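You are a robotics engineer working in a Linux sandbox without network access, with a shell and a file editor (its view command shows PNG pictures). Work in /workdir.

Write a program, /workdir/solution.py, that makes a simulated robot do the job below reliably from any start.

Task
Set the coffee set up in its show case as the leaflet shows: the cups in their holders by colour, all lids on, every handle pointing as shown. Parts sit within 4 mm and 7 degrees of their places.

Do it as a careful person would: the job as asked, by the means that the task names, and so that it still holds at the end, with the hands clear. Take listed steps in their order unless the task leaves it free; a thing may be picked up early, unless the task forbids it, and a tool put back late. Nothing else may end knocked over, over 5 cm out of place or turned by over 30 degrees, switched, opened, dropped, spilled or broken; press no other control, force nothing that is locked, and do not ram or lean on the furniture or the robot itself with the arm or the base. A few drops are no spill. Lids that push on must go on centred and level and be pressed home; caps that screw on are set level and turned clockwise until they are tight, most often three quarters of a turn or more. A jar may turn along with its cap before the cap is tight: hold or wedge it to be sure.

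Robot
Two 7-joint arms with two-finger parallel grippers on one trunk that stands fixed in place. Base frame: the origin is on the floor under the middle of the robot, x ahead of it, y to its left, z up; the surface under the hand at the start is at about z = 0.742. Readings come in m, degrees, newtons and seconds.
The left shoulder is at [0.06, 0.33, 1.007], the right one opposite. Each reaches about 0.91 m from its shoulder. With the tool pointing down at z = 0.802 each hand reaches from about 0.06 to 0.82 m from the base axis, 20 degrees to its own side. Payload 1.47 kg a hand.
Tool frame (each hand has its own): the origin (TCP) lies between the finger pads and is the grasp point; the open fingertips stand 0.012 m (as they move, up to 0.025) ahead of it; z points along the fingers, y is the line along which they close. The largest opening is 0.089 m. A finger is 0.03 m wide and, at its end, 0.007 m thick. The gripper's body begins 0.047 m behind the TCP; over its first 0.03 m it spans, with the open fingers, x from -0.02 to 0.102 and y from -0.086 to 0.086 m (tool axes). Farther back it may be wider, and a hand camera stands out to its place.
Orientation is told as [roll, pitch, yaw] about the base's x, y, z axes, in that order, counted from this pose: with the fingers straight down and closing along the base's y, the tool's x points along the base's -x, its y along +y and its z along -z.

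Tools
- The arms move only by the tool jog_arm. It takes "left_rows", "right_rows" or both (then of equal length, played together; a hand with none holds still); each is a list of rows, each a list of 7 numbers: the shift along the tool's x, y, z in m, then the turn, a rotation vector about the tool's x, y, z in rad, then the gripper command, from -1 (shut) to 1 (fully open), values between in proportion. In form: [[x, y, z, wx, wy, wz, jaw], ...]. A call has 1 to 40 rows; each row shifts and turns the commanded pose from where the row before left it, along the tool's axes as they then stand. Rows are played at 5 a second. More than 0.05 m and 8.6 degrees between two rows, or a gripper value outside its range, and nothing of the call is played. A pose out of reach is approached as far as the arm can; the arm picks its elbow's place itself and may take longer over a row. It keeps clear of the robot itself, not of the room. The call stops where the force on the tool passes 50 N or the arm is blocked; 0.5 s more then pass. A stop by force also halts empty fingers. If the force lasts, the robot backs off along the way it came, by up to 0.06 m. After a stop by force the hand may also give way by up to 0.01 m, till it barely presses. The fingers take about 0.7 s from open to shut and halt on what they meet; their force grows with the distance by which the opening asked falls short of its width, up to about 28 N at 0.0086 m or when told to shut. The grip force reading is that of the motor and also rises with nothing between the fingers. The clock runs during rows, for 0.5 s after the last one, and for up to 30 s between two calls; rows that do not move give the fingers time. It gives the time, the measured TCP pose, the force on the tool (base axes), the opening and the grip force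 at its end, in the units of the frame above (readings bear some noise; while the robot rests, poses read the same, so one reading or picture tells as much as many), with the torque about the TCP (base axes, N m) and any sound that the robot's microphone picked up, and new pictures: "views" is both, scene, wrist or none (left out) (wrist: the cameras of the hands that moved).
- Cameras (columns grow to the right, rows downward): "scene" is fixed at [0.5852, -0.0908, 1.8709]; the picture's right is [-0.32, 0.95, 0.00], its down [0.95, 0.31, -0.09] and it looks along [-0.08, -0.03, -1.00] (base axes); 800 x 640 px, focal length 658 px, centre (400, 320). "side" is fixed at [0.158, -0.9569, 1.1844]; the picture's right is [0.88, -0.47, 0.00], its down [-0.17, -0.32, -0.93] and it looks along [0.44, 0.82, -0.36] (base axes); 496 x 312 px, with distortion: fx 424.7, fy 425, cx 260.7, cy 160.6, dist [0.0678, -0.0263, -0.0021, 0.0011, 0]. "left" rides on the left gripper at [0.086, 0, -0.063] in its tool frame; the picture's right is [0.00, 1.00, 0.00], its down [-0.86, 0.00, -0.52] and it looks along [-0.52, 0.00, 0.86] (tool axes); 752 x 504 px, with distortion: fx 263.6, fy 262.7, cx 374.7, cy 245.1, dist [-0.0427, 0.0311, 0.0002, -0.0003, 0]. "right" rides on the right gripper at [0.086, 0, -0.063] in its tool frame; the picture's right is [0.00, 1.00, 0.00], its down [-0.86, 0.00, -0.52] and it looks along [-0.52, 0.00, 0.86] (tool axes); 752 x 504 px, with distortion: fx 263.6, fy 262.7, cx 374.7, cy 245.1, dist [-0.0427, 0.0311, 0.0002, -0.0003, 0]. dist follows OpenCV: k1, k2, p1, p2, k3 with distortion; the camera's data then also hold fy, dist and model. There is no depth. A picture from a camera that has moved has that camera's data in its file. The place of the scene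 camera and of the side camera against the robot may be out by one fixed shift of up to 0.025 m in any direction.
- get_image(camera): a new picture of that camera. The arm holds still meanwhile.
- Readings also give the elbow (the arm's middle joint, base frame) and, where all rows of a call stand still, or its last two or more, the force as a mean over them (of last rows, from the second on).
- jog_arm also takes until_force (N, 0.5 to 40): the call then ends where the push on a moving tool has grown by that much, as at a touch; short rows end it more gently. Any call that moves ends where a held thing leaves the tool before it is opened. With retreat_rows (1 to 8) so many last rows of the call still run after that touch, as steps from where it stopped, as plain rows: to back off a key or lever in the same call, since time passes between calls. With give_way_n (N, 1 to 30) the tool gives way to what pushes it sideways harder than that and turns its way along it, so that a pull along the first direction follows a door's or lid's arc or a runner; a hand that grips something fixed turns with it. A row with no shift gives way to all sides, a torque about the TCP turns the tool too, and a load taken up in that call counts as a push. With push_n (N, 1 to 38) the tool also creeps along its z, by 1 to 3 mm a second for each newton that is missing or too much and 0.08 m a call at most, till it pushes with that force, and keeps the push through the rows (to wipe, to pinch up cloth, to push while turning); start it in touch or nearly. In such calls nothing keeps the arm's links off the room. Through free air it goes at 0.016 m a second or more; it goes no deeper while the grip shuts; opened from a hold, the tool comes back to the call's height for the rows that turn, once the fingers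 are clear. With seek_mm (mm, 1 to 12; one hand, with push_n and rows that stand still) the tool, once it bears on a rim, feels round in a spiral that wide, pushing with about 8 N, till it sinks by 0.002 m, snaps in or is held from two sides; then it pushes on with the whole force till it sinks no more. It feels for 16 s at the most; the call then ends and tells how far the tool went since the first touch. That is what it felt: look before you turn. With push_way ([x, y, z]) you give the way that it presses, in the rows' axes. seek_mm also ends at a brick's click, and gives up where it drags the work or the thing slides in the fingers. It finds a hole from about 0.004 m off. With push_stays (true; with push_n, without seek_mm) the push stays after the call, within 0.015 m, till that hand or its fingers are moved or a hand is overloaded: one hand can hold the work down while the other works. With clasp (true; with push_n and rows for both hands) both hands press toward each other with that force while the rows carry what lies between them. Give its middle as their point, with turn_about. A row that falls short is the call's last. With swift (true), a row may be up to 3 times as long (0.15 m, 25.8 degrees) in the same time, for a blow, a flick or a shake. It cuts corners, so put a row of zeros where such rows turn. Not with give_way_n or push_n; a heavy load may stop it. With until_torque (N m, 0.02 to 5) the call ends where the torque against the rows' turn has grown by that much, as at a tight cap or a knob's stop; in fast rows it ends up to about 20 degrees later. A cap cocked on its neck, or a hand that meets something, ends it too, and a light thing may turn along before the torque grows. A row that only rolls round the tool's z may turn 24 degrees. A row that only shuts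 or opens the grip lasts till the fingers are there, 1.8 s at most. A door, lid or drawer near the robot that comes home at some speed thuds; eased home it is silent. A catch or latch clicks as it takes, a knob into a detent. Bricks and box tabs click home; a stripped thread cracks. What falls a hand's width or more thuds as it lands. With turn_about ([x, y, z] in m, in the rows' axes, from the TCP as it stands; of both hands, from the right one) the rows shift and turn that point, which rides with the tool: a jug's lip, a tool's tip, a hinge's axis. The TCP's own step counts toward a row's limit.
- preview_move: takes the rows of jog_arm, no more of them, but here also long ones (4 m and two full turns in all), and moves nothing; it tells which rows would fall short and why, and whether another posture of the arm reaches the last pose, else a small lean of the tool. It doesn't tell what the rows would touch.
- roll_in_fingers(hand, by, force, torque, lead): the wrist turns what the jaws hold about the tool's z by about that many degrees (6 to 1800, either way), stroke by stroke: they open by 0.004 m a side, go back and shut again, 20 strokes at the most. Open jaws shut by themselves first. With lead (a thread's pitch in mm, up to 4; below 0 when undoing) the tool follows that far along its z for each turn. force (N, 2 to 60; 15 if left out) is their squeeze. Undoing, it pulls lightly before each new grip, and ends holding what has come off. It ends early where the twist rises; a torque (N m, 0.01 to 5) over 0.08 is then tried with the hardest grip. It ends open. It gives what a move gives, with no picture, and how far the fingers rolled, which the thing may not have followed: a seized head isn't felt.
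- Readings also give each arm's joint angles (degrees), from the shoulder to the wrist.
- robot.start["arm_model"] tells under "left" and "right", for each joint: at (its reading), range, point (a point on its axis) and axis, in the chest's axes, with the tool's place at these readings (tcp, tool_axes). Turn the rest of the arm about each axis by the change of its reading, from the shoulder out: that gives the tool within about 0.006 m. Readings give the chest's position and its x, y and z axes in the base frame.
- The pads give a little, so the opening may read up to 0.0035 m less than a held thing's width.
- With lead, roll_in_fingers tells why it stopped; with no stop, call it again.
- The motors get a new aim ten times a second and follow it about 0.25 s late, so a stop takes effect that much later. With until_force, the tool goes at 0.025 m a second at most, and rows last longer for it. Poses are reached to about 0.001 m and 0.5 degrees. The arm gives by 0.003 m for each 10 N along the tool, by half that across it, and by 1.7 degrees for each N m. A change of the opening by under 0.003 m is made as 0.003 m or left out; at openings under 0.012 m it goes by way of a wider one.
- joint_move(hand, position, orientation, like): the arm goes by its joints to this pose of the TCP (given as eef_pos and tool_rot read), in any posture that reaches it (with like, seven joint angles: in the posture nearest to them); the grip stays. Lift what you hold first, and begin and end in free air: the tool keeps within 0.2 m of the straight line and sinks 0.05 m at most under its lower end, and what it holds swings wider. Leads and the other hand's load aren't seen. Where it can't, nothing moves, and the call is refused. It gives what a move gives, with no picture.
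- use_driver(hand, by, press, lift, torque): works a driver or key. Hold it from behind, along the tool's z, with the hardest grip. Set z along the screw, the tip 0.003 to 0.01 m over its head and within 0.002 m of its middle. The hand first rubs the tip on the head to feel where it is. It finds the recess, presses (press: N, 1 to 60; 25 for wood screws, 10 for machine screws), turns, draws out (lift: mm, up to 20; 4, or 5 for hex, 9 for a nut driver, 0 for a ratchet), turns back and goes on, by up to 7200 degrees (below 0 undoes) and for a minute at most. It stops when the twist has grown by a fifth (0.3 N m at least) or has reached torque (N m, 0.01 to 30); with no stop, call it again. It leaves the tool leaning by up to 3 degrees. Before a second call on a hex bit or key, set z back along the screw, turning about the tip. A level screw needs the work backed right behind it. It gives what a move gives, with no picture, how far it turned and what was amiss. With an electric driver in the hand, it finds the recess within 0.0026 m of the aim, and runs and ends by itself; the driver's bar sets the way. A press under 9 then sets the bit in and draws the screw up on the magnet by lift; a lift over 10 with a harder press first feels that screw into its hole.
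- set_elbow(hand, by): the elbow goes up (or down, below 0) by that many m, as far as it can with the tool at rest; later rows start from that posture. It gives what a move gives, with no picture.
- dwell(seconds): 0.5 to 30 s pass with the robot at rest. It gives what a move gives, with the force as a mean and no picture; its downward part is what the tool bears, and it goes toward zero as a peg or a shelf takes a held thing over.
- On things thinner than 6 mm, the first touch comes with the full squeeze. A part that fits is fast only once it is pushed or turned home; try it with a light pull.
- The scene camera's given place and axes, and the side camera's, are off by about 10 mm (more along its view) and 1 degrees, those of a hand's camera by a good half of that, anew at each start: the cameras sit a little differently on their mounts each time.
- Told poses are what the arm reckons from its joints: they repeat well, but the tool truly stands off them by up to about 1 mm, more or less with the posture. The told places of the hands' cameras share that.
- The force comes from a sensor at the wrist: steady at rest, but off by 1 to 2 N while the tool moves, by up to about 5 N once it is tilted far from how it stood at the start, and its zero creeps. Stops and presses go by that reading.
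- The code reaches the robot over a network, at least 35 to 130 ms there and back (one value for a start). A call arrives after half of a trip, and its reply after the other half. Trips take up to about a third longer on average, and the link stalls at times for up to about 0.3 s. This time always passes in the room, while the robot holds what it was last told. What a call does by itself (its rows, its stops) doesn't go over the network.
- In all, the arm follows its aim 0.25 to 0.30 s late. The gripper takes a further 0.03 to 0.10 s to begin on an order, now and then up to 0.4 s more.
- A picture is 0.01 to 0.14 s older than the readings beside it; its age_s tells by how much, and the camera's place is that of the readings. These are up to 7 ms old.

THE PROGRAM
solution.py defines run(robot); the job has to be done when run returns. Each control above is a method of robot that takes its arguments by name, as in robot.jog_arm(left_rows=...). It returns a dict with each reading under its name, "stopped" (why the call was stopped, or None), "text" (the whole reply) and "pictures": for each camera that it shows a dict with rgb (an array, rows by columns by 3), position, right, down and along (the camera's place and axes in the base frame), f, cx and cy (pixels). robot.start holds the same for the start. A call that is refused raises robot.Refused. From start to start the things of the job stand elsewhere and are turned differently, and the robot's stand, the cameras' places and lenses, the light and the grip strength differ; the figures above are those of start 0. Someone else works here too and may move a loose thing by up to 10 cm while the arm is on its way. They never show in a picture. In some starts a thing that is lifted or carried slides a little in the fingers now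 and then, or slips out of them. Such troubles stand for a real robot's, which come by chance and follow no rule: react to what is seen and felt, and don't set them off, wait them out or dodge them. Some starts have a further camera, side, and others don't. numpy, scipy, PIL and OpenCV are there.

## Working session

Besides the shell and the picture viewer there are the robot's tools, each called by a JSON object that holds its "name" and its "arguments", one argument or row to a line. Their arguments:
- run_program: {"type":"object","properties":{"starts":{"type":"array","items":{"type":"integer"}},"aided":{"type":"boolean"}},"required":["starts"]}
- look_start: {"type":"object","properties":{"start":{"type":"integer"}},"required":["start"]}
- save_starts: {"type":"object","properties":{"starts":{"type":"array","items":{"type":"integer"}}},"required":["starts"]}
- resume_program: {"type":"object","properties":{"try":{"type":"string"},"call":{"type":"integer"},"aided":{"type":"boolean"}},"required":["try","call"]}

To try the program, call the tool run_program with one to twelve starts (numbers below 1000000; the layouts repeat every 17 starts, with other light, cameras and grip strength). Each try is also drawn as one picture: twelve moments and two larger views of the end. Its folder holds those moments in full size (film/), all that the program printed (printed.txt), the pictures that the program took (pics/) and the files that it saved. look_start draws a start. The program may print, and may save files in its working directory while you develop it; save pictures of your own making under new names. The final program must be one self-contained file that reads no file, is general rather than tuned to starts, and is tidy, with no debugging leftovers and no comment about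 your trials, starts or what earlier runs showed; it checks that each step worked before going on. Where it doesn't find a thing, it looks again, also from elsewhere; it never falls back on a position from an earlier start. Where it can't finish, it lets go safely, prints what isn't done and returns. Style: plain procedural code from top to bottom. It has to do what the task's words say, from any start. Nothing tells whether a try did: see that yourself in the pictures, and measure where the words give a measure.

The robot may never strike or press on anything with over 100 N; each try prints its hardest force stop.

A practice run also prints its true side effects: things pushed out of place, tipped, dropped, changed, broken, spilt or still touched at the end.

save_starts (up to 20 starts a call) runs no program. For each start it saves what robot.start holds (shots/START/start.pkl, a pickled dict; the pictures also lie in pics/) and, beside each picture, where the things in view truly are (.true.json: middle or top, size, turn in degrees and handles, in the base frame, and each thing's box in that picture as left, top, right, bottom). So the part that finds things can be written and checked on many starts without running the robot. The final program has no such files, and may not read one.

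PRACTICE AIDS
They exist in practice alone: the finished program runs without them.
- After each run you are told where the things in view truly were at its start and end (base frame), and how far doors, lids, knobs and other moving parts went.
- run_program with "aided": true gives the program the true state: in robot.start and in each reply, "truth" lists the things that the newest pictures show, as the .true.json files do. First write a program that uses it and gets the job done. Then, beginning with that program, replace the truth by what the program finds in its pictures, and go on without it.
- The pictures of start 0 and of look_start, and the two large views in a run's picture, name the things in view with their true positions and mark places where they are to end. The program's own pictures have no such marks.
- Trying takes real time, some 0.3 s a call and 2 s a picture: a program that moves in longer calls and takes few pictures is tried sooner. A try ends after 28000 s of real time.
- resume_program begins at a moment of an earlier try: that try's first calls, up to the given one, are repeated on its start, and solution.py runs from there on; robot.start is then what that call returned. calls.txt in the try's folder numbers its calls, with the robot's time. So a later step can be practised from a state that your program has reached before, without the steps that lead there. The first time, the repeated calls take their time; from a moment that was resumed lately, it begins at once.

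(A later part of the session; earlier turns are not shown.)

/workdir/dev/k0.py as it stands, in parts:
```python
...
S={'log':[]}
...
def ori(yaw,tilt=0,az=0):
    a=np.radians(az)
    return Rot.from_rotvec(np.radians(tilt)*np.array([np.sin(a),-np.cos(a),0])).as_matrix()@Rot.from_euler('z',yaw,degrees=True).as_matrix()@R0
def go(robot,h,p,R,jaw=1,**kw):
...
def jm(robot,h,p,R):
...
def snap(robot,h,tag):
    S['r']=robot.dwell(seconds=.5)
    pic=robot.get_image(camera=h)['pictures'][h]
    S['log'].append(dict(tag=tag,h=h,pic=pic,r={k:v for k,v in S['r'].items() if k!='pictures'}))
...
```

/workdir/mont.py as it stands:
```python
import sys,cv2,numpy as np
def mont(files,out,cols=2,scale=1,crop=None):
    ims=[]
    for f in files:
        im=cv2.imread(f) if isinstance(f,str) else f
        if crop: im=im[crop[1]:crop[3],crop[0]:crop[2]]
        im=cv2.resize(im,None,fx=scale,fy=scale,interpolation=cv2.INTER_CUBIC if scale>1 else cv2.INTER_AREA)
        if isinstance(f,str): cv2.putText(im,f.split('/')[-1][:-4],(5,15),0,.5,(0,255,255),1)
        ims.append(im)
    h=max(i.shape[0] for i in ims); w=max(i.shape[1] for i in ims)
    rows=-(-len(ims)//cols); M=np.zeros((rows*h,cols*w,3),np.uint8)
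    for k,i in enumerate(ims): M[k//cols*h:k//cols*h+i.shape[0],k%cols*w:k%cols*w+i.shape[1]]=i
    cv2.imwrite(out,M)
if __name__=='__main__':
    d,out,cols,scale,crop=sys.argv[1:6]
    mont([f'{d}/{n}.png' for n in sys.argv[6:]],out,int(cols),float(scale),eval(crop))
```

{"name": "run_program", "arguments": {
  "starts": [0,10,14],
  "aided": true
}}

```text
start 0: the program ran to its end; ended at 161 s after 135 calls; force stops 0; side effects: none; picture: runs/003_start0/film.png
truly, at the start (base frame, m): copper cup holder middle [0.426, -0.118, 0.764], turned 124.0 degrees; blue china cup middle [0.756, -0.317, 0.762], turned -77.0 degrees; copper cup lid middle [0.515, -0.452, 0.762], turned 152.0 degrees; copper cup holder middle [0.64, 0.117, 0.764], turned -97.0 degrees; red china cup middle [0.489, -0.242, 0.762], turned -170.0 degrees; copper cup lid middle [0.612, -0.465, 0.762], turned -72.0 degrees; copper cup holder middle [0.787, 0.127, 0.764], turned -63.0 degrees; green china cup middle [0.616, -0.36, 0.762], turned 116.0 degrees; copper cup lid middle [0.747, -0.524, 0.762], turned 138.0 degrees; tinned sweet bowl middle [0.519, 0.16, 0.765], turned 39.0 degrees; tinned bowl lid middle [0.624, -0.573, 0.762], turned 17.0 degrees; long-handled coffee pot middle [0.661, 0.329, 0.787], turned 170.0 degrees; velvet-lined show case middle [0.667, -0.113, 0.754], turned -88.0 degrees
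truly, at the end (base frame, m): copper cup holder middle [0.426, -0.118, 0.764], turned 124.0 degrees; blue china cup middle [0.756, -0.317, 0.762], turned -77.0 degrees; copper cup lid middle [0.515, -0.452, 0.762], turned 152.0 degrees; copper cup holder middle [0.64, 0.117, 0.764], turned -97.0 degrees; red china cup middle [0.489, -0.242, 0.762], turned -170.0 degrees; copper cup lid middle [0.612, -0.465, 0.762], turned -72.0 degrees; copper cup holder middle [0.787, 0.127, 0.764], turned -63.0 degrees; green china cup middle [0.616, -0.36, 0.762], turned 116.0 degrees; copper cup lid middle [0.747, -0.524, 0.762], turned 138.0 degrees; tinned sweet bowl middle [0.519, 0.16, 0.765], turned 39.0 degrees; tinned bowl lid middle [0.624, -0.573, 0.762], turned 17.0 degrees; long-handled coffee pot middle [0.661, 0.329, 0.787], turned 170.0 degrees; coffee set leaflet middle [0.943, -0.174, 0.875], turned -91.0 degrees
None [39.8, -29.2, -0.4, 150.5, 0.0, 58.9, -50.6] [0.0, -0.1, -0.1] 0.022 0.39
left 1 t 134.2 err [-0.2 -0.4 -0.3] [ 0.1 -0.2 -0. ] None [39.8, -29.3, -0.1, 150.7, -0.3, 58.6, -50.1] [0.1, 0.1, -0.3] 0.0081 0.41
left 1 t 135.3 err [ 0.4 -0.2 -0.2] [0.  0.3 0. ] None [39.8, -29.1, -0.4, 150.3, 0.0, 59.0, -50.6] [0.1, 0.3, -0.5] 0.0081 0.39
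left 1 t 138.2 err [0.4 0.4 0. ] [ 0.1 -0.1 -0. ] None [39.7, -29.4, -0.2, 150.6, -0.2, 58.8, -50.4] [0.0, 0.2, -0.2] 0.0887 0.57
jm left 140.9 err [-0.2  0.2  0.1] None [-50. -20.  -0. 123.  -0.  77.  -0.] [-49.5, -20.0, -0.9, 123.3, -0.1, 76.6, -0.2] 0.4176 1.09
jm right 143.1 err [-0.2  0.1 -0.7] None [-10.  58.   0.  47.   0.  55.  -0.] [-10.6, 57.8, 0.7, 47.1, -0.9, 55.1, 0.2] 0.6346 0.9
0.642 right 1 t 144.2 err [-0.1  0.5  0.8] [-0.02 -0.1  -0.1 ] None [-10.5, 61.4, 0.8, 40.6, -0.8, 58.0, 0.2] [0.2, 0.1, 0.2] 0.0883 0.42
0.646 right 1 t 145.3 err [ 0.2 -0.2  0.2] [-0.02 -0.1   0.4 ] None [-10.6, 64.7, 1.0, 34.6, -0.8, 60.6, -0.5] [0.1, 0.2, 0.1] 0.0883 0.41
0.648 right 1 t 146.7 err [-0.  -0.2 -0.2] [-0.02 -0.1  -0.1 ] None [-10.5, 67.8, 0.9, 28.9, -0.9, 63.2, 0.1] [0.3, 0.1, 0.2] 0.0883 0.49
jm right 148.2 err [-0.1 -0.4  0.5] None [-10.  62.   0.  47.   0.  36.  -0.] [-10.6, 62.3, 0.8, 46.6, -1.1, 36.2, 0.3] 0.6349 0.6
0.642 right 1 t 149.3 err [ 0.2  0.2 -1.3] [0.02 0.1  0.2 ] None [-10.7, 66.5, 1.2, 39.2, -0.9, 39.4, -0.3] [0.1, -0.2, 0.1] 0.0883 0.42
0.646 right 1 t 150.4 err [-0.4  0.4  0.9] [ 0.  -0.   0.2] None [-10.6, 68.9, 1.1, 34.4, -0.9, 41.6, -0.3] [0.4, 0.1, 0.1] 0.0883 0.48
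0.648 right 1 t 151.6 err [ 0.3  0.5 -0.3] [-0.02 -0.1  -0.3 ] None [-10.4, 72.1, 0.8, 28.9, -1.0, 44.0, 0.4] [0.5, 0.4, 0.2] 0.0883 0.48
jm right 153.0 err [ 0.4 -0.3  0.8] None [-10.  67.   0.  47.   1.  16.  -1.] [-10.8, 67.7, 1.1, 46.2, -1.1, 16.2, 0.0] 0.6347 0.54
0.642 right 1 t 154.1 err [-0.4  0.1 -1.1] [ 0.03  0.2  -0.  ] None [-10.7, 71.3, 1.1, 39.8, -1.0, 19.1, 0.0] [0.1, 0.2, 0.1] 0.0883 0.4
0.646 right 1 t 155.2 err [0.2 0.7 0.5] [-0.29 -0.56 -0.03] None [-10.5, 73.7, 0.8, 35.7, -1.1, 20.1, 0.1] [0.1, 0.2, 0.1] 0.0883 0.4
0.648 right 1 t 156.2 err [-0.7 -0.3 -0.1] [0.08 0.09 0.08] None [-10.6, 76.5, 1.1, 30.0, -1.0, 23.6, -0.2] [0.0, 0.2, 0.1] 0.0883 0.39
jm right 158.7 err [-0.6  0.   0.5] None [-21.  -1.   0. 112.   0.  68. -21.] [-19.0, -0.9, -2.1, 112.3, 0.0, 68.5, -21.1] 0.4628 0.98
jm right 161.1 err [ 0.1 -0.5 -0.6] None [-10.  77.   0.  30.   1.  23.  -1.] [-10.1, 77.6, -0.8, 28.2, 2.6, 24.3, -1.9] 0.6477 1.1

start 10: the program ran to its end; ended at 152 s after 135 calls; force stops 0; side effects: none; picture: runs/003_start10/film.png
truly, at the start (base frame, m): copper cup holder middle [0.437, -0.024, 0.772], turned -152.0 degrees; blue china cup middle [0.833, -0.283, 0.77], turned -102.0 degrees; copper cup lid middle [0.633, -0.305, 0.77], turned -127.0 degrees; copper cup holder middle [0.624, 0.179, 0.772], turned 118.0 degrees; red china cup middle [0.419, -0.278, 0.77], turned -10.0 degrees; copper cup lid middle [0.713, -0.381, 0.77], turned 118.0 degrees; copper cup holder middle [0.727, 0.189, 0.772], turned -132.0 degrees; green china cup middle [0.723, -0.287, 0.77], turned 128.0 degrees; copper cup lid middle [0.879, -0.389, 0.77], turned -169.0 degrees; tinned sweet bowl middle [0.495, -0.175, 0.773], turned 176.0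 degrees; tinned bowl lid middle [0.532, -0.446, 0.77], turned 98.0 degrees; long-handled coffee pot middle [0.718, 0.348, 0.795], turned -15.0 degrees; velvet-lined show case middle [0.7, -0.073, 0.762], turned -85.0 degrees
truly, at the end (base frame, m): copper cup holder middle [0.437, -0.024, 0.772], turned -152.0 degrees; blue china cup middle [0.833, -0.283, 0.77], turned -102.0 degrees; copper cup lid middle [0.633, -0.305, 0.77], turned -127.0 degrees; copper cup holder middle [0.624, 0.179, 0.772], turned 118.0 degrees; red china cup middle [0.419, -0.278, 0.77], turned -10.0 degrees; copper cup lid middle [0.713, -0.381, 0.77], turned 118.0 degrees; copper cup holder middle [0.727, 0.189, 0.772], turned -132.0 degrees; green china cup middle [0.723, -0.287, 0.77], turned 128.0 degrees; copper cup lid middle [0.879, -0.389, 0.77], turned -169.0 degrees; tinned sweet bowl middle [0.495, -0.175, 0.773], turned 176.0 degrees; tinned bowl lid middle [0.532, -0.446, 0.77], turned 98.0 degrees; long-handled coffee pot middle [0.718, 0.348, 0.795], turned -15.0 degrees; coffee set leaflet middle [0.971, -0.09, 0.883], turned -84.0 degrees
4, -0.5, 59.0, -50.1] [-0.2, 0.4, -0.2] 0.0219 0.38
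left 1 t 125.4 err [-0.6 -0.6  0.1] [-0.  -0.5  0. ] None [40.6, -29.7, -0.6, 150.9, -0.8, 58.4, -49.5] [0.1, 0.1, -0.3] 0.0081 0.39
left 1 t 126.4 err [0.7 0.1 0.4] [0.1 0.2 0. ] None [40.6, -29.2, -1.1, 150.4, -0.5, 59.0, -50.1] [0.0, 0.0, -0.2] 0.0081 0.47
left 1 t 129.0 err [-0.1  0.6 -1. ] [-0.1  0.   0. ] None [40.5, -29.4, -1.1, 150.8, -0.5, 58.6, -50.1] [0.0, 0.3, -0.3] 0.0888 0.59
jm left 132.3 err [ 0.7 -0.7 -0.3] None [-50. -20.  -0. 123.  -0.  77.  -0.] [-49.3, -20.0, -0.8, 123.3, -0.2, 76.7, 0.0] 0.4176 1.33
jm right 134.6 err [ 0.   0.4 -1.1] None [-10.  58.   0.  47.   0.  55.  -0.] [-10.6, 57.6, 0.7, 47.5, -0.7, 54.7, 0.0] 0.6346 0.93
0.642 right 1 t 135.6 err [-0.3 -0.5  0.9] [-0.11 -0.08 -0.03] None [-10.6, 61.4, 0.7, 40.5, -0.7, 58.0, 0.0] [-0.1, -0.3, -0.7] 0.0888 0.41
0.646 right 1 t 136.7 err [-0.2 -0.2  0. ] [ 0.31  0.15 -0.1 ] None [-10.6, 65.5, 0.9, 33.0, -0.5, 61.7, -0.1] [0.1, -0.4, -0.7] 0.0888 0.41
0.648 right 1 t 137.8 err [0.1 0.3 0. ] [-0.13 -0.18 -0.13] None [-10.4, 66.8, 0.6, 30.8, -0.7, 62.1, 0.0] [0.6, -0.7, -0.5] 0.0888 0.4
jm right 139.2 err [-0.2 -0.5 -0.5] None [-10.  62.   0.  47.   0.  36.  -0.] [-10.7, 62.5, 0.8, 46.4, -0.7, 36.3, 0.0] 0.6349 0.54
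0.642 right 1 t 140.2 err [0.3 0.4 0. ] [ 0.08 -0.01 -0.04] None [-10.5, 66.5, 0.7, 39.1, -0.7, 39.5, 0.0] [0.5, -0.2, -1.0] 0.0888 0.39
0.646 right 1 t 141.2 err [-0.1  0.6  1.2] [ 0.08 -0.01 -0.04] None [-10.5, 69.1, 0.7, 34.1, -0.6, 41.8, 0.0] [0.5, -0.3, -1.0] 0.0888 0.45
0.648 right 1 t 142.3 err [-0.9 -0.8 -1.1] [ 0.08 -0.01 -0.04] None [-10.6, 71.4, 0.8, 30.3, -0.6, 43.4, -0.2] [0.5, -0.6, -1.0] 0.0888 0.38
jm right 143.8 err [-0.  -0.2  0.6] None [-10.  67.   0.  47.   1.  16.  -1.] [-10.6, 67.4, 0.8, 46.8, -0.7, 15.8, -0.3] 0.6347 0.57
0.642 right 1 t 144.8 err [-0.2  0.4 -1.5] [ 0.24 -0.14  0.11] None [-10.7, 71.3, 1.1, 40.1, -0.5, 18.5, -0.4] [0.3, -0.3, -0.9] 0.0888 0.38
0.646 right 1 t 145.9 err [-0.2  0.2  1.3] [-0.09  0.22 -0.35] None [-10.3, 74.4, 0.1, 33.7, -0.7, 22.1, 0.6] [0.6, -0.6, -1.2] 0.0888 0.39
0.648 right 1 t 147.1 err [ 0.5 -0.5 -1. ] [-0.19 -0.37  0.15] None [-10.6, 76.8, 0.9, 29.9, -0.6, 22.8, -0.5] [0.4, -0.3, -1.5] 0.0888 0.44
jm right 149.5 err [-1.  -0.3  0.1] None [-21.  -1.   0. 112.   0.  68. -21.] [-21.7, -1.1, 0.5, 112.8, 0.0, 68.0, -21.0] 0.4628 0.99
jm right 151.9 err [-0.   0.8 -0.2] None [-10.  77.   0.  30.   1.  23.  -1.] [-10.1, 77.4, -0.3, 28.5, 0.1, 24.4, 0.0] 0.6477 1.11

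start 14: the program ran to its end; ended at 163 s after 135 calls; force stops 0; side effects: none; picture: runs/003_start14/film.png
truly, at the start (base frame, m): copper cup holder middle [0.592, 0.155, 0.759], turned 78.0 degrees; blue china cup middle [0.877, -0.338, 0.757], turned 159.0 degrees; copper cup lid middle [0.493, -0.375, 0.757], turned -114.0 degrees; copper cup holder middle [0.671, 0.132, 0.759], turned 88.0 degrees; red china cup middle [0.592, -0.269, 0.757], turned 5.0 degrees; copper cup lid middle [0.588, -0.405, 0.757], turned -90.0 degrees; copper cup holder middle [0.773, 0.128, 0.759], turned 11.0 degrees; green china cup middle [0.714, -0.278, 0.757], turned -114.0 degrees; copper cup lid middle [0.688, -0.362, 0.757], turned -162.0 degrees; tinned sweet bowl middle [0.533, 0.011, 0.76], turned 52.0 degrees; tinned bowl lid middle [0.626, -0.522, 0.757], turned -114.0 degrees; long-handled coffee pot middle [0.495, 0.254, 0.783], turned -179.0 degrees; velvet-lined show case middle [0.678, -0.074, 0.75], turned -90.0 degrees
truly, at the end (base frame, m): copper cup holder middle [0.592, 0.155, 0.759], turned 78.0 degrees; blue china cup middle [0.877, -0.338, 0.757], turned 159.0 degrees; copper cup lid middle [0.493, -0.375, 0.757], turned -114.0 degrees; copper cup holder middle [0.671, 0.132, 0.759], turned 88.0 degrees; red china cup middle [0.592, -0.269, 0.757], turned 5.0 degrees; copper cup lid middle [0.588, -0.405, 0.757], turned -90.0 degrees; copper cup holder middle [0.773, 0.128, 0.759], turned 11.0 degrees; green china cup middle [0.714, -0.278, 0.757], turned -114.0 degrees; copper cup lid middle [0.688, -0.362, 0.757], turned -162.0 degrees; tinned sweet bowl middle [0.533, 0.011, 0.76], turned 52.0 degrees;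 tinned bowl lid middle [0.626, -0.522, 0.757], turned -114.0 degrees; long-handled coffee pot middle [0.495, 0.254, 0.783], turned -179.0 degrees
0.0, 150.7, -0.1, 58.6, -50.2] [0.1, 0.3, 0.1] 0.0219 0.39
left 1 t 134.1 err [ 0.2 -0.2  0.1] [-0.1 -0.2  0.1] None [39.6, -29.5, 0.0, 150.7, -0.1, 58.6, -50.2] [0.2, 0.1, -0.1] 0.008 0.41
left 1 t 135.1 err [0.  0.7 0.1] [0.1 0.2 0.1] None [39.5, -29.3, -0.2, 150.5, 0.0, 59.0, -50.5] [-0.1, 0.1, -0.5] 0.008 0.39
left 1 t 137.9 err [ 0.  -0.8  0.1] [ 0.1  0.2 -0.2] None [39.7, -29.1, -0.1, 150.3, 0.0, 59.0, -50.6] [0.1, 0.3, 0.2] 0.0887 0.58
jm left 140.4 err [-0.7  0.  -0.5] None [-50. -20.  -0. 123.  -0.  77.  -0.] [-49.6, -20.1, -0.8, 123.5, -0.2, 76.5, 0.1] 0.4176 1.05
jm right 143.5 err [-0.3 -1.1  1. ] None [-10.  58.   0.  47.   0.  55.  -0.] [-10.8, 57.7, 0.9, 47.1, -0.7, 55.1, -0.1] 0.6346 1.17
0.642 right 1 t 145.4 err [ 0.2  1.4 -0.6] [ 0.08 -0.11  0.03] None [-10.5, 61.4, 0.9, 40.6, -0.7, 57.9, 0.1] [0.2, -0.3, -0.3] 0.0887 0.67
0.646 right 1 t 146.5 err [ 0.3 -0.3 -0.4] [ 0.08 -0.11  0.03] None [-10.6, 64.8, 0.9, 34.5, -0.7, 60.7, -0.1] [0.2, -0.1, -0.3] 0.0887 0.41
0.648 right 1 t 147.6 err [-0.4 -0.1 -0.5] [-0.32  0.36 -0.04] None [-10.1, 70.4, -0.3, 24.1, 0.0, 65.9, -0.3] [0.2, -0.2, -0.3] 0.0887 0.43
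jm right 149.1 err [-0.1  0.   0.1] None [-10.  62.   0.  47.   0.  36.  -0.] [-10.2, 62.5, -0.2, 46.3, 0.6, 36.4, -0.5] 0.6349 0.58
0.642 right 1 t 150.2 err [ 0.4 -0.2  0. ] [ 0.01 -0.41 -0.04] None [-10.2, 65.7, -0.2, 40.7, 0.5, 38.2, -0.5] [0.4, -0.4, -0.5] 0.0887 0.47
0.646 right 1 t 151.3 err [-0.3  0.6  0.4] [ 0.1   0.08 -0.04] None [-10.2, 69.2, -0.2, 34.0, 0.5, 41.9, -0.4] [0.2, -0.3, -0.6] 0.0887 0.42
0.648 right 1 t 152.3 err [ 0.1  0.  -0.6] [-0.14  0.13  0.19] None [-10.2, 72.8, -0.2, 27.5, 0.4, 44.8, -0.7] [0.3, -0.3, -0.4] 0.0887 0.41
jm right 153.8 err [ 0.4  0.  -0.3] None [-10.  67.   0.  47.   1.  16.  -1.] [-10.3, 67.7, 0.1, 46.4, 0.7, 16.0, -1.0] 0.6347 0.57
0.642 right 1 t 154.8 err [-0.   0.4  0.7] [-0.05  0.11  0.12] None [-10.3, 71.3, 0.0, 39.5, 0.6, 19.3, -0.9] [0.4, -0.4, -0.4] 0.0887 0.4
0.646 right 1 t 155.9 err [-0.1 -0.  -0.5] [-0.18 -0.27 -0.45] None [-10.0, 74.0, -0.7, 35.1, 0.5, 20.6, 0.1] [0.2, -0.4, -0.5] 0.0887 0.4
0.648 right 1 t 157.0 err [-0.2 -0.5 -0.1] [0.46 0.02 0.04] None [-10.5, 77.1, 0.5, 28.9, 0.8, 24.1, -1.1] [0.2, -0.4, -0.4] 0.0887 0.4
jm right 160.2 err [1. 0. 0.] None [-21.  -1.   0. 112.   0.  68. -21.] [-20.4, -0.5, -0.6, 112.0, 0.0, 68.5, -21.0] 0.4628 1.34
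jm right 162.9 err [ 0.5 -0.7 -0.8] None [-10.  77.   0.  30.   1.  23.  -1.] [-10.3, 78.9, -0.3, 25.8, 1.4, 25.3, -1.3] 0.6477 1.08
```

```bash
cd /workdir; grep -h REFUSED runs/003*/printed.txt | cut -c1-250; cat > dev/cal0.py <<'E'
import pickle,cv2,numpy as np,sys
from scipy.spatial.transform import Rotation as Rot
from scipy.optimize import least_squares
from scipy.ndimage import map_coordinates
sys.path.insert(0,'/workdir'); from mont import mont
def cam(p,x=np.zeros(6)):
    R=Rot.from_matrix(np.array([p['right'],p['down'],p['along']]).T).as_matrix()
    return np.array(p['position'])+R@x[:3], R@Rot.from_rotvec(x[3:]).as_matrix()
def K(p): return np.array([[p['f'],0,p['cx']],[0,p.get('fy',p['f']),p['cy']],[0,0,1]])
def rays(p,uv):
    n=cv2.undistortPointsIter(np.array(uv,float).reshape(-1,1,2),K(p),np.array(p.get('dist',np.zeros(5))),None,None,(3,30,1e-9))[:,0]
    return np.c_[n,np.ones(len(n))]
def proj(p,P,x=np.zeros(6)):
    C,R=cam(p,x); return cv2.projectPoints(((P-C)@R).reshape(-1,1,3),np.zeros(3),np.zeros(3),K(p),np.array(p.get('dist',np.zeros(5))))[0][:,0]
W0=np.array([[-.1,-.04,.02],[-.01,-.04,.02],[.08,-.04,.02],[-.085,.04,.023],[.015,.04,.03]])
if __name__=='__main__':
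  data=[];X0=[];ims=[]
  for si,s in enumerate((0,10,14)):
    log,T=pickle.load(open(f'runs/003_start{s}/log.pkl','rb'))
    c=[t for t in T if 'case' in t['name']][0]
    X0+=[*c['centre'][:2],c['foot_top_z'][0],np.radians(c['yaw'])]+[0]*14
    Rc=Rot.from_euler('z',c['yaw'],degrees=True).as_matrix()
    for e in log:
        if e['tag']!='case': continue
        p=e['pic']; im=p['rgb'].astype(np.float32); g=cv2.GaussianBlur(im,(0,0),.7)
        if s==0 and e['h']=='right': ims.append(p['rgb'][...,::-1].copy())
        red=(g[...,0]>1.9*g[...,1])&(g[...,0]>20)
        n,lab,st,ce=cv2.connectedComponentsWithStats((~red).astype(np.uint8))
        for k,w in enumerate(W0):
            uv=proj(p,(Rc@[w[0],w[1],.003]+c['centre'])[None])[0].astype(int)
            if not(0<uv[0]<752 and 0<uv[1]<504): continue
            l=lab[uv[1],uv[0]]
            if l==0 or st[l,4]>20000 or st[l,4]<100: continue
            ct=max(cv2.findContours((lab==l).astype(np.uint8),0,1)[0],key=len)[:,0].astype(float)
            t=np.roll(ct,-3,0)-np.roll(ct,3,0); nn=np.c_[t[:,1],-t[:,0]]; nn/=np.linalg.norm(nn,axis=1)[:,None]+1e-9
            nn*=np.sign(((ct-ce[l])*nn).sum(1))[:,None]
            o=np.arange(-4,3.01,.25); q=ct[:,None]+o[:,None]*nn[:,None]
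            pr=map_coordinates(g[...,1],[q[...,1],q[...,0]],order=3)
            d=-np.gradient(pr,axis=1); j=d.argmax(1); ok=d.max(1)>2
            pts=(ct+o[j,None]*nn)[ok][::2]
            data.append((si,int(e['h']=='left'),p,k,rays(p,pts)))
  mont(ims,'v/a.jpg',4,.55)
  def res(x,split=False):
    W=x[:15].reshape(5,3); dep=x[15]; out=[]
    for si,h,p,k,r in data:
        y=x[17+18*si:35+18*si]; C,R=cam(p,y[4+7*h:10+7*h]); d=r@R.T
        cs,sn=np.cos(y[3]),np.sin(y[3]); w=y[:2]+[cs*W[k,0]-sn*W[k,1],sn*W[k,0]+cs*W[k,1]]
        rr=[np.linalg.norm(C[:2]+d[:,:2]*((z-C[2])/d[:,2:])-w,axis=1) for z in (y[2]+x[16],y[2]+x[16]-dep)]
        out.append((np.maximum(*rr)-W[k,2])*1e3-y[10+7*h]*(C[2]-y[2])/-d[:,2]/263*1e3)
    if split: return out
    out=[o*.3 for o in out]
    for si in range(3): out+= [(x[17+18*si:21+18*si]-X0[18*si:18*si+4])*[1e3,1e3,1e3,57],x[[27+18*si,34+18*si]]*3]
    return np.concatenate(out)
  x=np.r_[W0.ravel(),.012,.023,X0]
  f=least_squares(res,x,x_scale='jac',loss='soft_l1',f_scale=.3); x=f.x
  np.set_printoptions(precision=2,suppress=True,linewidth=150)
  print(x[:15].reshape(5,3)*1e3,x[15:17]*1e3)
  cal={}
  for si,s in enumerate((0,10,14)):
    y=x[17+18*si:35+18*si]; print((y[:4]-X0[18*si:18*si+4])*[1e3,1e3,1e3,57.3])
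    for h in (0,1): print('  ',y[4+7*h:11+7*h]*[1e3,1e3,1e3,57.3,57.3,57.3,1]); cal[s,['right','left'][h]]=y[4+7*h:10+7*h]
  print(np.sqrt(np.mean(np.concatenate(res(x,True))**2)))
  pickle.dump(cal,open('dev/cal.pkl','wb'))
E
time python3 dev/cal0.py
```

```text
[[-98.79 -41.9   19.66]
 [ -9.4  -41.82  19.62]
 [ 80.22 -41.76  19.68]
 [-83.96  39.63  22.61]
 [ 15.46  39.74  29.53]] [ 9.76 22.8 ]
[-0.14 -0.15  0.   -0.  ]
   [-0.22 -1.97  4.77  0.03  0.42 -0.14 -0.  ]
   [ 0.8  -4.59  6.89 -0.29  0.18  0.35 -0.04]
[ 0.43  0.03  0.48 -0.01]
   [-3.01 -3.15 -5.17  0.02  0.27 -0.04  0.04]
   [ 3.46 -0.44 -1.29  0.    0.06  0.05 -0.01]
[-0.13  0.14 -0.49  0.01]
   [-4.63 -3.4  11.12 -0.27 -0.35  0.6  -0.05]
   [ 0.63  0.92  5.08  0.17 -0.15  0.12  0.08]
0.6544739326938142
real	0m23.389s
user	0m25.517s
sys	0m0.280s
```

View /workdir/v/a.jpg

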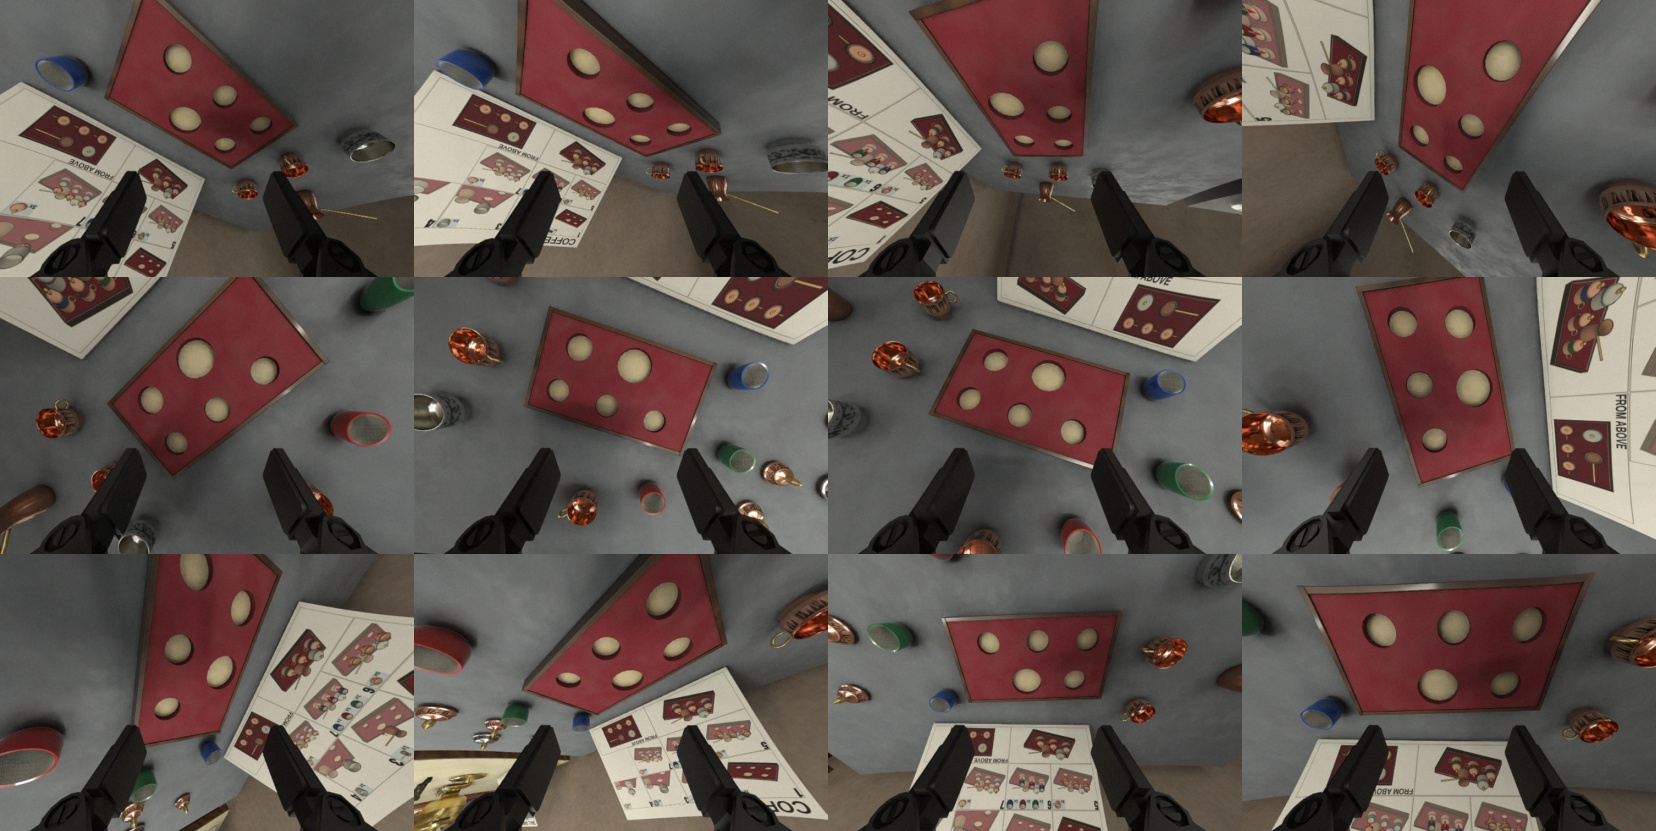

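```bash
cd /workdir; python3 - <<'E'
s=open('dev/cal0.py').read()
s=s[:s.index("  def res(x")]+"  pickle.dump(([(a,b,{k:v for k,v in p.items() if k!='rgb'},k,r) for a,b,p,k,r in data],X0),open('dev/cd.pkl','wb'))\n"
exec(s)
E
cat > dev/cal1.py <<'E'
from cal0 import *
data,X0=pickle.load(open('dev/cd.pkl','rb'))
np.set_printoptions(precision=2,suppress=True,linewidth=170)
W=np.array([[-.1,-.042,.0198],[-.01,-.042,.0198],[.08,-.042,.0198],[-.085,.04,.0228],[.015,.04,.0298]])
def r1(p,k,r,y,x,intr):
    r=r.copy(); r[:,:2]=r[:,:2]*(1+intr[0]+intr[3]*(r[:,:2]**2).sum(1))[:,None]+intr[1:3]
    C,R=cam(p,x); d=r@R.T
    cs,sn=np.cos(y[3]),np.sin(y[3]); w=y[:2]+[cs*W[k,0]-sn*W[k,1],sn*W[k,0]+cs*W[k,1]]
    rr=[np.linalg.norm(C[:2]+d[:,:2]*((z-C[2])/d[:,2:])-w,axis=1) for z in (y[2]+.023,y[2]+.013)]
    return (np.maximum(*rr)-W[k,2])*1e3
sc=np.array([1e3]*3+[57.3]*3)
for si in range(3):
  for h in (0,1):
    D=[d for d in data if d[0]==si and d[1]==h]; keys=sorted({tuple(d[2]['position']) for d in D})
    y0=np.array(X0[18*si:18*si+4])
    for free in (0,1):
        f=least_squares(lambda x:np.concatenate([r1(p,k,r,y0+x[:4],x[4:10],x[10:14]*free) for _,_,p,k,r in D]),np.zeros(14),loss='soft_l1',f_scale=.5,x_scale=1e-3)
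        print(si,h,'rigid',f.x[:4]*sc[:4],f.x[4:10]*sc,f.x[10:]*100,np.median(abs(f.fun)).round(3))
    for free in (0,1):
        f=least_squares(lambda x:np.concatenate([r1(p,k,r,y0,x[4:].reshape(-1,6)[keys.index(tuple(p['position']))],x[:4]*free) for _,_,p,k,r in D]),np.zeros(4+6*len(keys)),loss='soft_l1',f_scale=.5,x_scale=1e-3)
        print('    perview',f.x[:4]*100,np.median(abs(f.fun)).round(3),f.x[4:].reshape(-1,6).mean(0)*sc,f.x[4:].reshape(-1,6).std(0)*sc)
E
time python3 dev/cal1.py
```

```text
0 0 rigid [-0.02 -0.29 -1.02  0.02] [-0.3  -2.24  4.2   0.02  0.44 -0.08] [0. 0. 0. 0.] 0.157
0 0 rigid [-0.02 -0.3  -1.01  0.01] [-0.35 -2.23  4.01  0.2   0.36 -0.08] [-0.11  0.16  0.32 -0.29] 0.157
    perview [  4.14  -1.17  -8.88 -20.66] 0.121 [ 0.03 -1.66  3.55  0.05  0.36 -0.08] [0.52 0.39 0.24 0.12 0.15 0.05]
    perview [-0.27  0.16  0.37 -0.48] 0.121 [-0.14 -1.75  2.94  0.24  0.31 -0.08] [0.59 0.43 0.27 0.1  0.16 0.05]
0 1 rigid [ 0.18 -1.21 -0.53  0.01] [ 0.94 -4.77  6.17 -0.33  0.14  0.37] [0. 0. 0. 0.] 0.179
0 1 rigid [ 0.18 -1.21 -0.48  0.  ] [ 0.88 -4.89  6.93 -0.09  0.05  0.37] [0.2  0.2  0.49 0.19] 0.17
    perview [  1.06  -0.72 -16.     3.85] 0.108 [ 1.4  -4.35  5.46 -0.29  0.06  0.37] [0.53 0.6  0.35 0.09 0.15 0.04]
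    perview [0.35 0.14 0.13 0.27] 0.109 [ 1.27 -4.49  6.39 -0.25  0.01  0.37] [0.54 0.48 0.35 0.09 0.13 0.04]
1 0 rigid [ 0.53 -0.19 -0.46 -0.04] [-3.15 -3.42 -5.81  0.01  0.28  0.04] [0. 0. 0. 0.] 0.15
1 0 rigid [ 0.54 -0.19 -0.48 -0.04] [-3.17 -3.38 -6.4   0.09  0.29  0.04] [-0.27 -0.01  0.12 -0.17] 0.145
    perview [0.64 6.2  2.22 2.35] 0.123 [-3.   -3.18 -6.33  0.01  0.26  0.01] [0.5  0.45 0.26 0.1  0.12 0.03]
    perview [ 0.05 -0.09  0.9  -0.99] 0.121 [-2.92 -3.5  -6.22  0.45  0.29  0.02] [0.71 0.74 0.35 0.19 0.18 0.04]
1 1 rigid [ 0.86 -0.93  0.08  0.15] [ 3.51 -0.5  -2.18 -0.03  0.06 -0.01] [0. 0. 0. 0.] 0.211
1 1 rigid [ 0.85 -0.93  0.11  0.15] [ 3.4  -0.6  -1.61  0.16 -0.09 -0.02] [0.14 0.33 0.39 0.12] 0.204
    perview [-4.41 -1.92 -1.35  0.59] 0.11 [ 4.3  -0.3  -2.48  0.02 -0.13  0.1 ] [0.73 0.63 0.38 0.06 0.15 0.06]
    perview [0.23 0.15 0.21 0.  ] 0.109 [ 4.16 -0.45 -1.87  0.1  -0.18  0.09] [0.71 0.48 0.38 0.08 0.14 0.06]
2 0 rigid [-0.65 -0.65 -0.51  0.03] [-4.65 -3.36  9.67 -0.3  -0.34  0.56] [0. 0. 0. 0.] 0.228
2 0 rigid [-0.64 -0.67 -0.54  0.  ] [-4.76 -3.21  8.52 -0.03 -0.41  0.58] [-0.42  0.18  0.41 -0.93] 0.222
    perview [-0.17 14.11  1.84 -3.66] 0.117 [-4.7  -3.05  9.57 -0.28 -0.31  0.54] [0.93 0.67 0.37 0.19 0.15 0.1 ]
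    perview [-0.13  0.17  0.34 -0.14] 0.118 [-4.92 -3.26  9.39 -0.14 -0.35  0.55] [1.   0.67 0.4  0.15 0.17 0.1 ]
2 1 rigid [ 0.2  -0.25 -0.21  0.35] [ 0.38  1.6   3.5   0.23 -0.08 -0.01] [0. 0. 0. 0.] 0.189
2 1 rigid [ 0.2  -0.25 -0.26  0.35] [ 0.28  1.65  2.36  0.29 -0.17 -0.01] [-0.48  0.22  0.09 -0.36] 0.181
    perview [ -1.92   5.93 -32.15  14.52] 0.162 [ 1.01  1.81  3.24  0.25 -0.26  0.24] [0.66 0.83 0.15 0.19 0.16 0.07]
    perview [-0.5   0.22  0.48 -0.91] 0.154 [ 0.8   1.73  1.87  0.5  -0.33  0.24] [0.76 0.92 0.21 0.21 0.18 0.07]
real	1m14.929s
user	1m40.268s
sys	0m0.178s
```

```bash
cd /workdir; cat dev/k0.py > solution.py; cat >> solution.py <<'E'
def jaw(w): return w/.0887*2-1
def run(robot):
    S['r']=robot.start
    T=robot.start['truth']; z0=.742
    d=lambda a:np.array([np.cos(np.radians(a)),np.sin(np.radians(a))])
    jobs=[('right','cup',(.489,-.242),90,.028+.0233),('right','lid',(.515,-.452),90,.023+.0248),('right','blid',(.624,-.573),90,.023+.0248),
          ('right','holder',np.array([.426,-.118])-.0105*d(124),124,.024+.022),
          ('left','bowl',(.519,.16),-90,.026+.021),('left','pot',np.array([.661,.329])-.0435*d(170),170,.04+.022)]
    last=None
    for h,name,xy,yaw,z in jobs:
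        o='left' if h=='right' else 'right'; sg=1 if h=='right' else -1
        Rv=ori(sg*90,90,-sg*90)
        hold=np.array([.42,-.0*sg,1.08])
        cp=hold+[0,sg*.10,-(z-.02)]
        pv=cp-Rv@[.086,0,-.063]
        if last!=h:
            jm(robot,o,pv+[0,sg*.25,0],Rv)
        last=h
        R=ori(yaw); p=np.array([*xy,z0+z])
        jm(robot,h,p+[0,0,.15],R)
        go(robot,h,p+[0,0,.06],R); snap(robot,h,name+'_pre')
        go(robot,h,p,R)
        S['r']=r=robot.jog_arm(**{h+'_rows':[[0]*6+[-1]]}); print(name,r[h+'_opening'],r[h+'_grasp_force'],r[h+'_force'])
        snap(robot,h,name+'_grip')
        go(robot,h,p+[0,0,.15],R,-1); snap(robot,h,name+'_up'); print(S['r'][h+'_force'])
        jm(robot,h,hold,ori(sg*90))
        go(robot,o,pv,Rv); snap(robot,o,name+'_side')
        go(robot,o,pv+[0,sg*.05,0],Rv); go(robot,o,pv+[0,sg*.05,.04],Rv); snap(robot,o,name+'_g')
        go(robot,o,pv+[0,sg*.05,0],Rv)
        go(robot,h,hold,ori(180),-1); snap(robot,o,name+'_side2')
        go(robot,o,pv+[0,sg*.25,0],Rv)
        jm(robot,h,p+[0,0,.15],R)
        go(robot,h,p+[0,0,.01],R,-1)
        r=go(robot,h,p-[0,0,.005],R,-1,until_force=3); print(r['text'][:200])
        S['r']=robot.jog_arm(**{h+'_rows':[[0]*6+[1]]})
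        go(robot,h,p+[0,0,.15],R)
    pickle.dump((S['log'],T),open('log.pkl','wb'))
E
```

```text
(no output)
```

{"name": "run_program", "arguments": {
  "starts": [0],
  "aided": true
}}

```text
start 0: the program ran to its end; ended at 239 s after 176 calls; force stops 0; side effects: none; picture: runs/004_start0/film.png
truly, at the start (base frame, m): copper cup holder middle [0.426, -0.118, 0.764], turned 124.0 degrees; blue china cup middle [0.756, -0.317, 0.762], turned -77.0 degrees; copper cup lid middle [0.515, -0.452, 0.762], turned 152.0 degrees; copper cup holder middle [0.64, 0.117, 0.764], turned -97.0 degrees; red china cup middle [0.489, -0.242, 0.762], turned -170.0 degrees; copper cup lid middle [0.612, -0.465, 0.762], turned -72.0 degrees; copper cup holder middle [0.787, 0.127, 0.764], turned -63.0 degrees; green china cup middle [0.616, -0.36, 0.762], turned 116.0 degrees; copper cup lid middle [0.747, -0.524, 0.762], turned 138.0 degrees; tinned sweet bowl middle [0.519, 0.16, 0.765], turned 39.0 degrees; tinned bowl lid middle [0.624, -0.573, 0.762], turned 17.0 degrees; long-handled coffee pot middle [0.661, 0.329, 0.787], turned 170.0 degrees; velvet-lined show case middle [0.667, -0.113, 0.754], turned -88.0 degrees
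truly, at the end (base frame, m): copper cup holder middle [0.427, -0.118, 0.764], turned 124.0 degrees; blue china cup middle [0.756, -0.317, 0.762], turned -77.0 degrees; copper cup lid middle [0.514, -0.45, 0.762], turned 156.0 degrees; copper cup holder middle [0.64, 0.117, 0.764], turned -97.0 degrees; red china cup middle [0.49, -0.243, 0.762], turned -169.0 degrees; copper cup lid middle [0.612, -0.465, 0.762], turned -72.0 degrees; copper cup holder middle [0.787, 0.127, 0.764], turned -63.0 degrees; green china cup middle [0.616, -0.36, 0.762], turned 116.0 degrees; copper cup lid middle [0.747, -0.524, 0.762], turned 138.0 degrees; tinned sweet bowl middle [0.519, 0.161, 0.765], turned 40.0 degrees; tinned bowl lid middle [0.41, -0.029, 0.762], turned 77.0 degrees; long-handled coffee pot middle [0.662, 0.328, 0.787], turned 170.0 degrees; velvet-lined show case middle [0.667, -0.113, 0.754], turned -88.0 degrees
rce: 27.6
left_joint a
left 4 t 199.9 err [ 0.1 -0.2  0.1] [0.1 0.2 0. ] None [19.2, 5.5, 1.2, 115.1, -0.1, 59.7, 110.4] [0.2, 0.4, 0.1] 0.0887 0.86
jm left 203.1 err [ 0.1 -0.4 -0.5] None [ 1. 37. -0. 68. -0. 76. -9.] [-0.6, 36.8, 2.1, 67.5, -1.2, 75.9, -8.5] 0.6001 1.23
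left 2 t 204.3 err [-0.4  0.2  0.2] [ 0.1  -0.02  0.1 ] None [-0.5, 39.7, 1.9, 77.5, -1.5, 62.8, -8.3] [-0.3, 0.3, -0.2] 0.0887 0.5
left 2 t 206.8 err [ 0.1  0.1 -0.2] [ 0.1  -0.02 -0.3 ] None [-0.5, 44.2, 1.8, 80.3, -1.7, 55.5, -8.6] [-0.1, 0.2, 0.0] 0.0887 0.52
pot 0.0515 27.7 [-0.2, 0.2, 0.2]
left 4 t 211.6 err [0.5 0.7 0.9] [0.02 0.1  0.1 ] None [-0.6, 36.8, 2.0, 67.4, -1.2, 75.9, -8.6] [0.2, 0.4, -1.3] 0.0515 1.04
[0.0, 0.0, -1.2]
jm left 216.4 err [-0.4 -0.5  0.6] None [ 43.   2.  -0.  96.  -0.  82. 133.] [37.9, 2.0, 4.8, 95.9, -0.2, 82.1, 132.7] 0.522 2.23
right 6 t 218.6 err [-0.4  0.8 -0.1] [ 0.   0.  -0.2] None [-6.9, 9.8, 15.5, 142.9, 96.5, 83.7, -152.8] [0.1, 0.3, 0.3] 0.0887 1.23
right 2 t 221.1 err [ 0.7  0.1 -0.1] [0.  0.  0.3] None [-11.5, 9.5, 11.1, 143.2, 88.5, 88.7, -152.4] [0.1, 0.2, 0.1] 0.0887 0.69
right 1 t 222.1 err [ 0.3 -0.2 -0.2] [0.  0.  0.2] None [-11.7, 2.4, 11.1, 144.0, 89.1, 90.0, -146.3] [0.3, 0.2, 0.2] 0.0887 0.7
right 1 t 224.4 err [-0.8  0.6  0.4] [ 0.   0.  -0.2] None [-11.3, 9.0, 11.0, 143.9, 89.1, 88.6, -152.6] [-0.1, 0.3, 0.4] 0.0887 0.6
left 12 t 227.6 err [0.  0.2 0.4] [-0.2 -0.2  0.1] None [35.6, 1.7, 7.0, 96.4, -0.2, 81.6, 42.7] [-0.2, 0.3, -1.3] 0.0515 1.8
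right 5 t 230.7 err [-0.5 -0.5 -0.2] [ 0.   0.  -0.1] None [-28.1, 17.4, -4.3, 131.0, 62.4, 107.0, -152.9] [0.1, 0.4, 0.3] 0.0887 0.99
jm left 232.6 err [-0.2  0.8 -0.4] None [ 1. 37. -0. 68. -0. 76. -9.] [1.2, 36.8, -0.7, 67.4, 0.2, 76.0, -9.3] 0.6001 1.19
left 4 t 234.3 err [ 0.8 -1.3  0.2] [-0.23 -0.16  0.1 ] None [1.1, 43.3, -0.3, 80.0, 0.5, 56.6, -9.4] [-0.1, 0.3, -1.3] 0.0515 0.98
left 1 t 235.7 err [ 0.8 -0.4  4.4] [-0.13 -0.18  0.1 ] stopped in row 2 (left hand): the force on the tool changed by as much as was asked; the commanded pose now lies on the row's line, as far along as the tool got [1.0, 44.2, -0.3, 80.3, 0.5, 55.3, -9.4] [0.0, 0.1, 0.1] 0.0515 0.99
t: 235.7
left_eef_pos: [0.7046, 0.321, 0.8034]
left_tool_rot: [0.1, 0.2, 170.1]
left_force: [0.0, 0.1, 0.1]
left_torque: [-0.01, 0.0, 0.01]
left_opening: 0.0515
left_grasp_force: 27.4
left_joint angle
left 4 t 238.7 err [-0.2  0.2  0.6] [-0.13 -0.18  0.1 ] None [0.9, 36.3, -0.3, 68.2, 0.3, 75.3, -9.4] [0.0, 0.2, 0.0] 0.0887 0.64
```

```bash
cd /workdir; grep -nE "^(cup|lid|blid|holder|bowl|pot|\[)|stopped|REFUS" runs/004_start0/printed.txt | cut -c1-260; python3 - <<'E'
import pickle,cv2
from mont import mont
log,T=pickle.load(open('runs/004_start0/log.pkl','rb'))
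L={e['tag']:e['pic']['rgb'][...,::-1].copy() for e in log}
mont([L[n+t] for t in ('_up','_side') for n in ('cup','lid','blid','holder','bowl','pot')],'v/a.jpg',6,1,(230,120,530,504))
E
```

```text
7:cup 0.0443 28.0 [-0.1, 0.0, -0.3]
9:[-0.2, 0.1, -0.4]
19:right 1 t 40.9 err [0.7 0.  5.1] [-0.2 -0.2  0. ] stopped in row 2 (right hand): the force on the tool changed by as much as was asked; the commanded pose now lies on the row's line, as far along as the tool got [9.9, 11.4, 1.7, 135.4, -1.0, 33.1, 102.4] [0
32:lid 0.0124 28.2 [0.1, 0.1, 0.1]
34:[0.1, 0.3, -0.3]
44:right 1 t 80.1 err [-0.8  0.4  3.9] [ 0.4 -0.2 -0.2] stopped in row 2 (right hand): the force on the tool changed by as much as was asked; the commanded pose now lies on the row's line, as far along as the tool got [-5.1, 17.0, -9.9, 128.5, 5.8, 34.8, 70.9]
57:blid 0.0121 28.4 [0.4, 0.1, 0.3]
59:[0.4, 0.1, -0.2]
65:right 12 t 106.9 err [0.4 0.  0.6] [  0.1   -0.02 -18.2 ] stopped in row 10 (right hand): the held thing left the tool; the commanded pose is now the measured one [34.6, 2.0, 8.0, 96.0, -0.2, 82.0, 60.8] [0.4, 0.3, 0.3] 0.0 1.7
82:holder 0.0539 28.2 [0.3, 0.0, 0.2]
84:[0.3, 0.1, -0.3]
94:right 1 t 151.0 err [0.2 0.7 4.5] [0.08 0.06 0.1 ] stopped in row 2 (right hand): the force on the tool changed by as much as was asked; the commanded pose now lies on the row's line, as far along as the tool got [27.2, 10.2, 1.4, 138.3, -0.4, 31.5, 84.9] [
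108:bowl 0.058 28.3 [0.1, 0.2, -0.2]
110:[0.2, 0.4, -0.7]
120:left 1 t 197.0 err [-0.2  0.6  4.9] [0.1 0.3 0. ] stopped in row 2 (left hand): the force on the tool changed by as much as was asked; the commanded pose now lies on the row's line, as far along as the tool got [19.1, 19.7, 1.2, 123.8, -0.6, 36.8, 110.7] [
133:pot 0.0515 27.7 [-0.2, 0.2, 0.2]
135:[0.0, 0.0, -1.2]
145:left 1 t 235.7 err [ 0.8 -0.4  4.4] [-0.13 -0.18  0.1 ] stopped in row 2 (left hand): the force on the tool changed by as much as was asked; the commanded pose now lies on the row's line, as far along as the tool got [1.0, 44.2, -0.3, 80.3, 0.5, 55.3, -9.4
```

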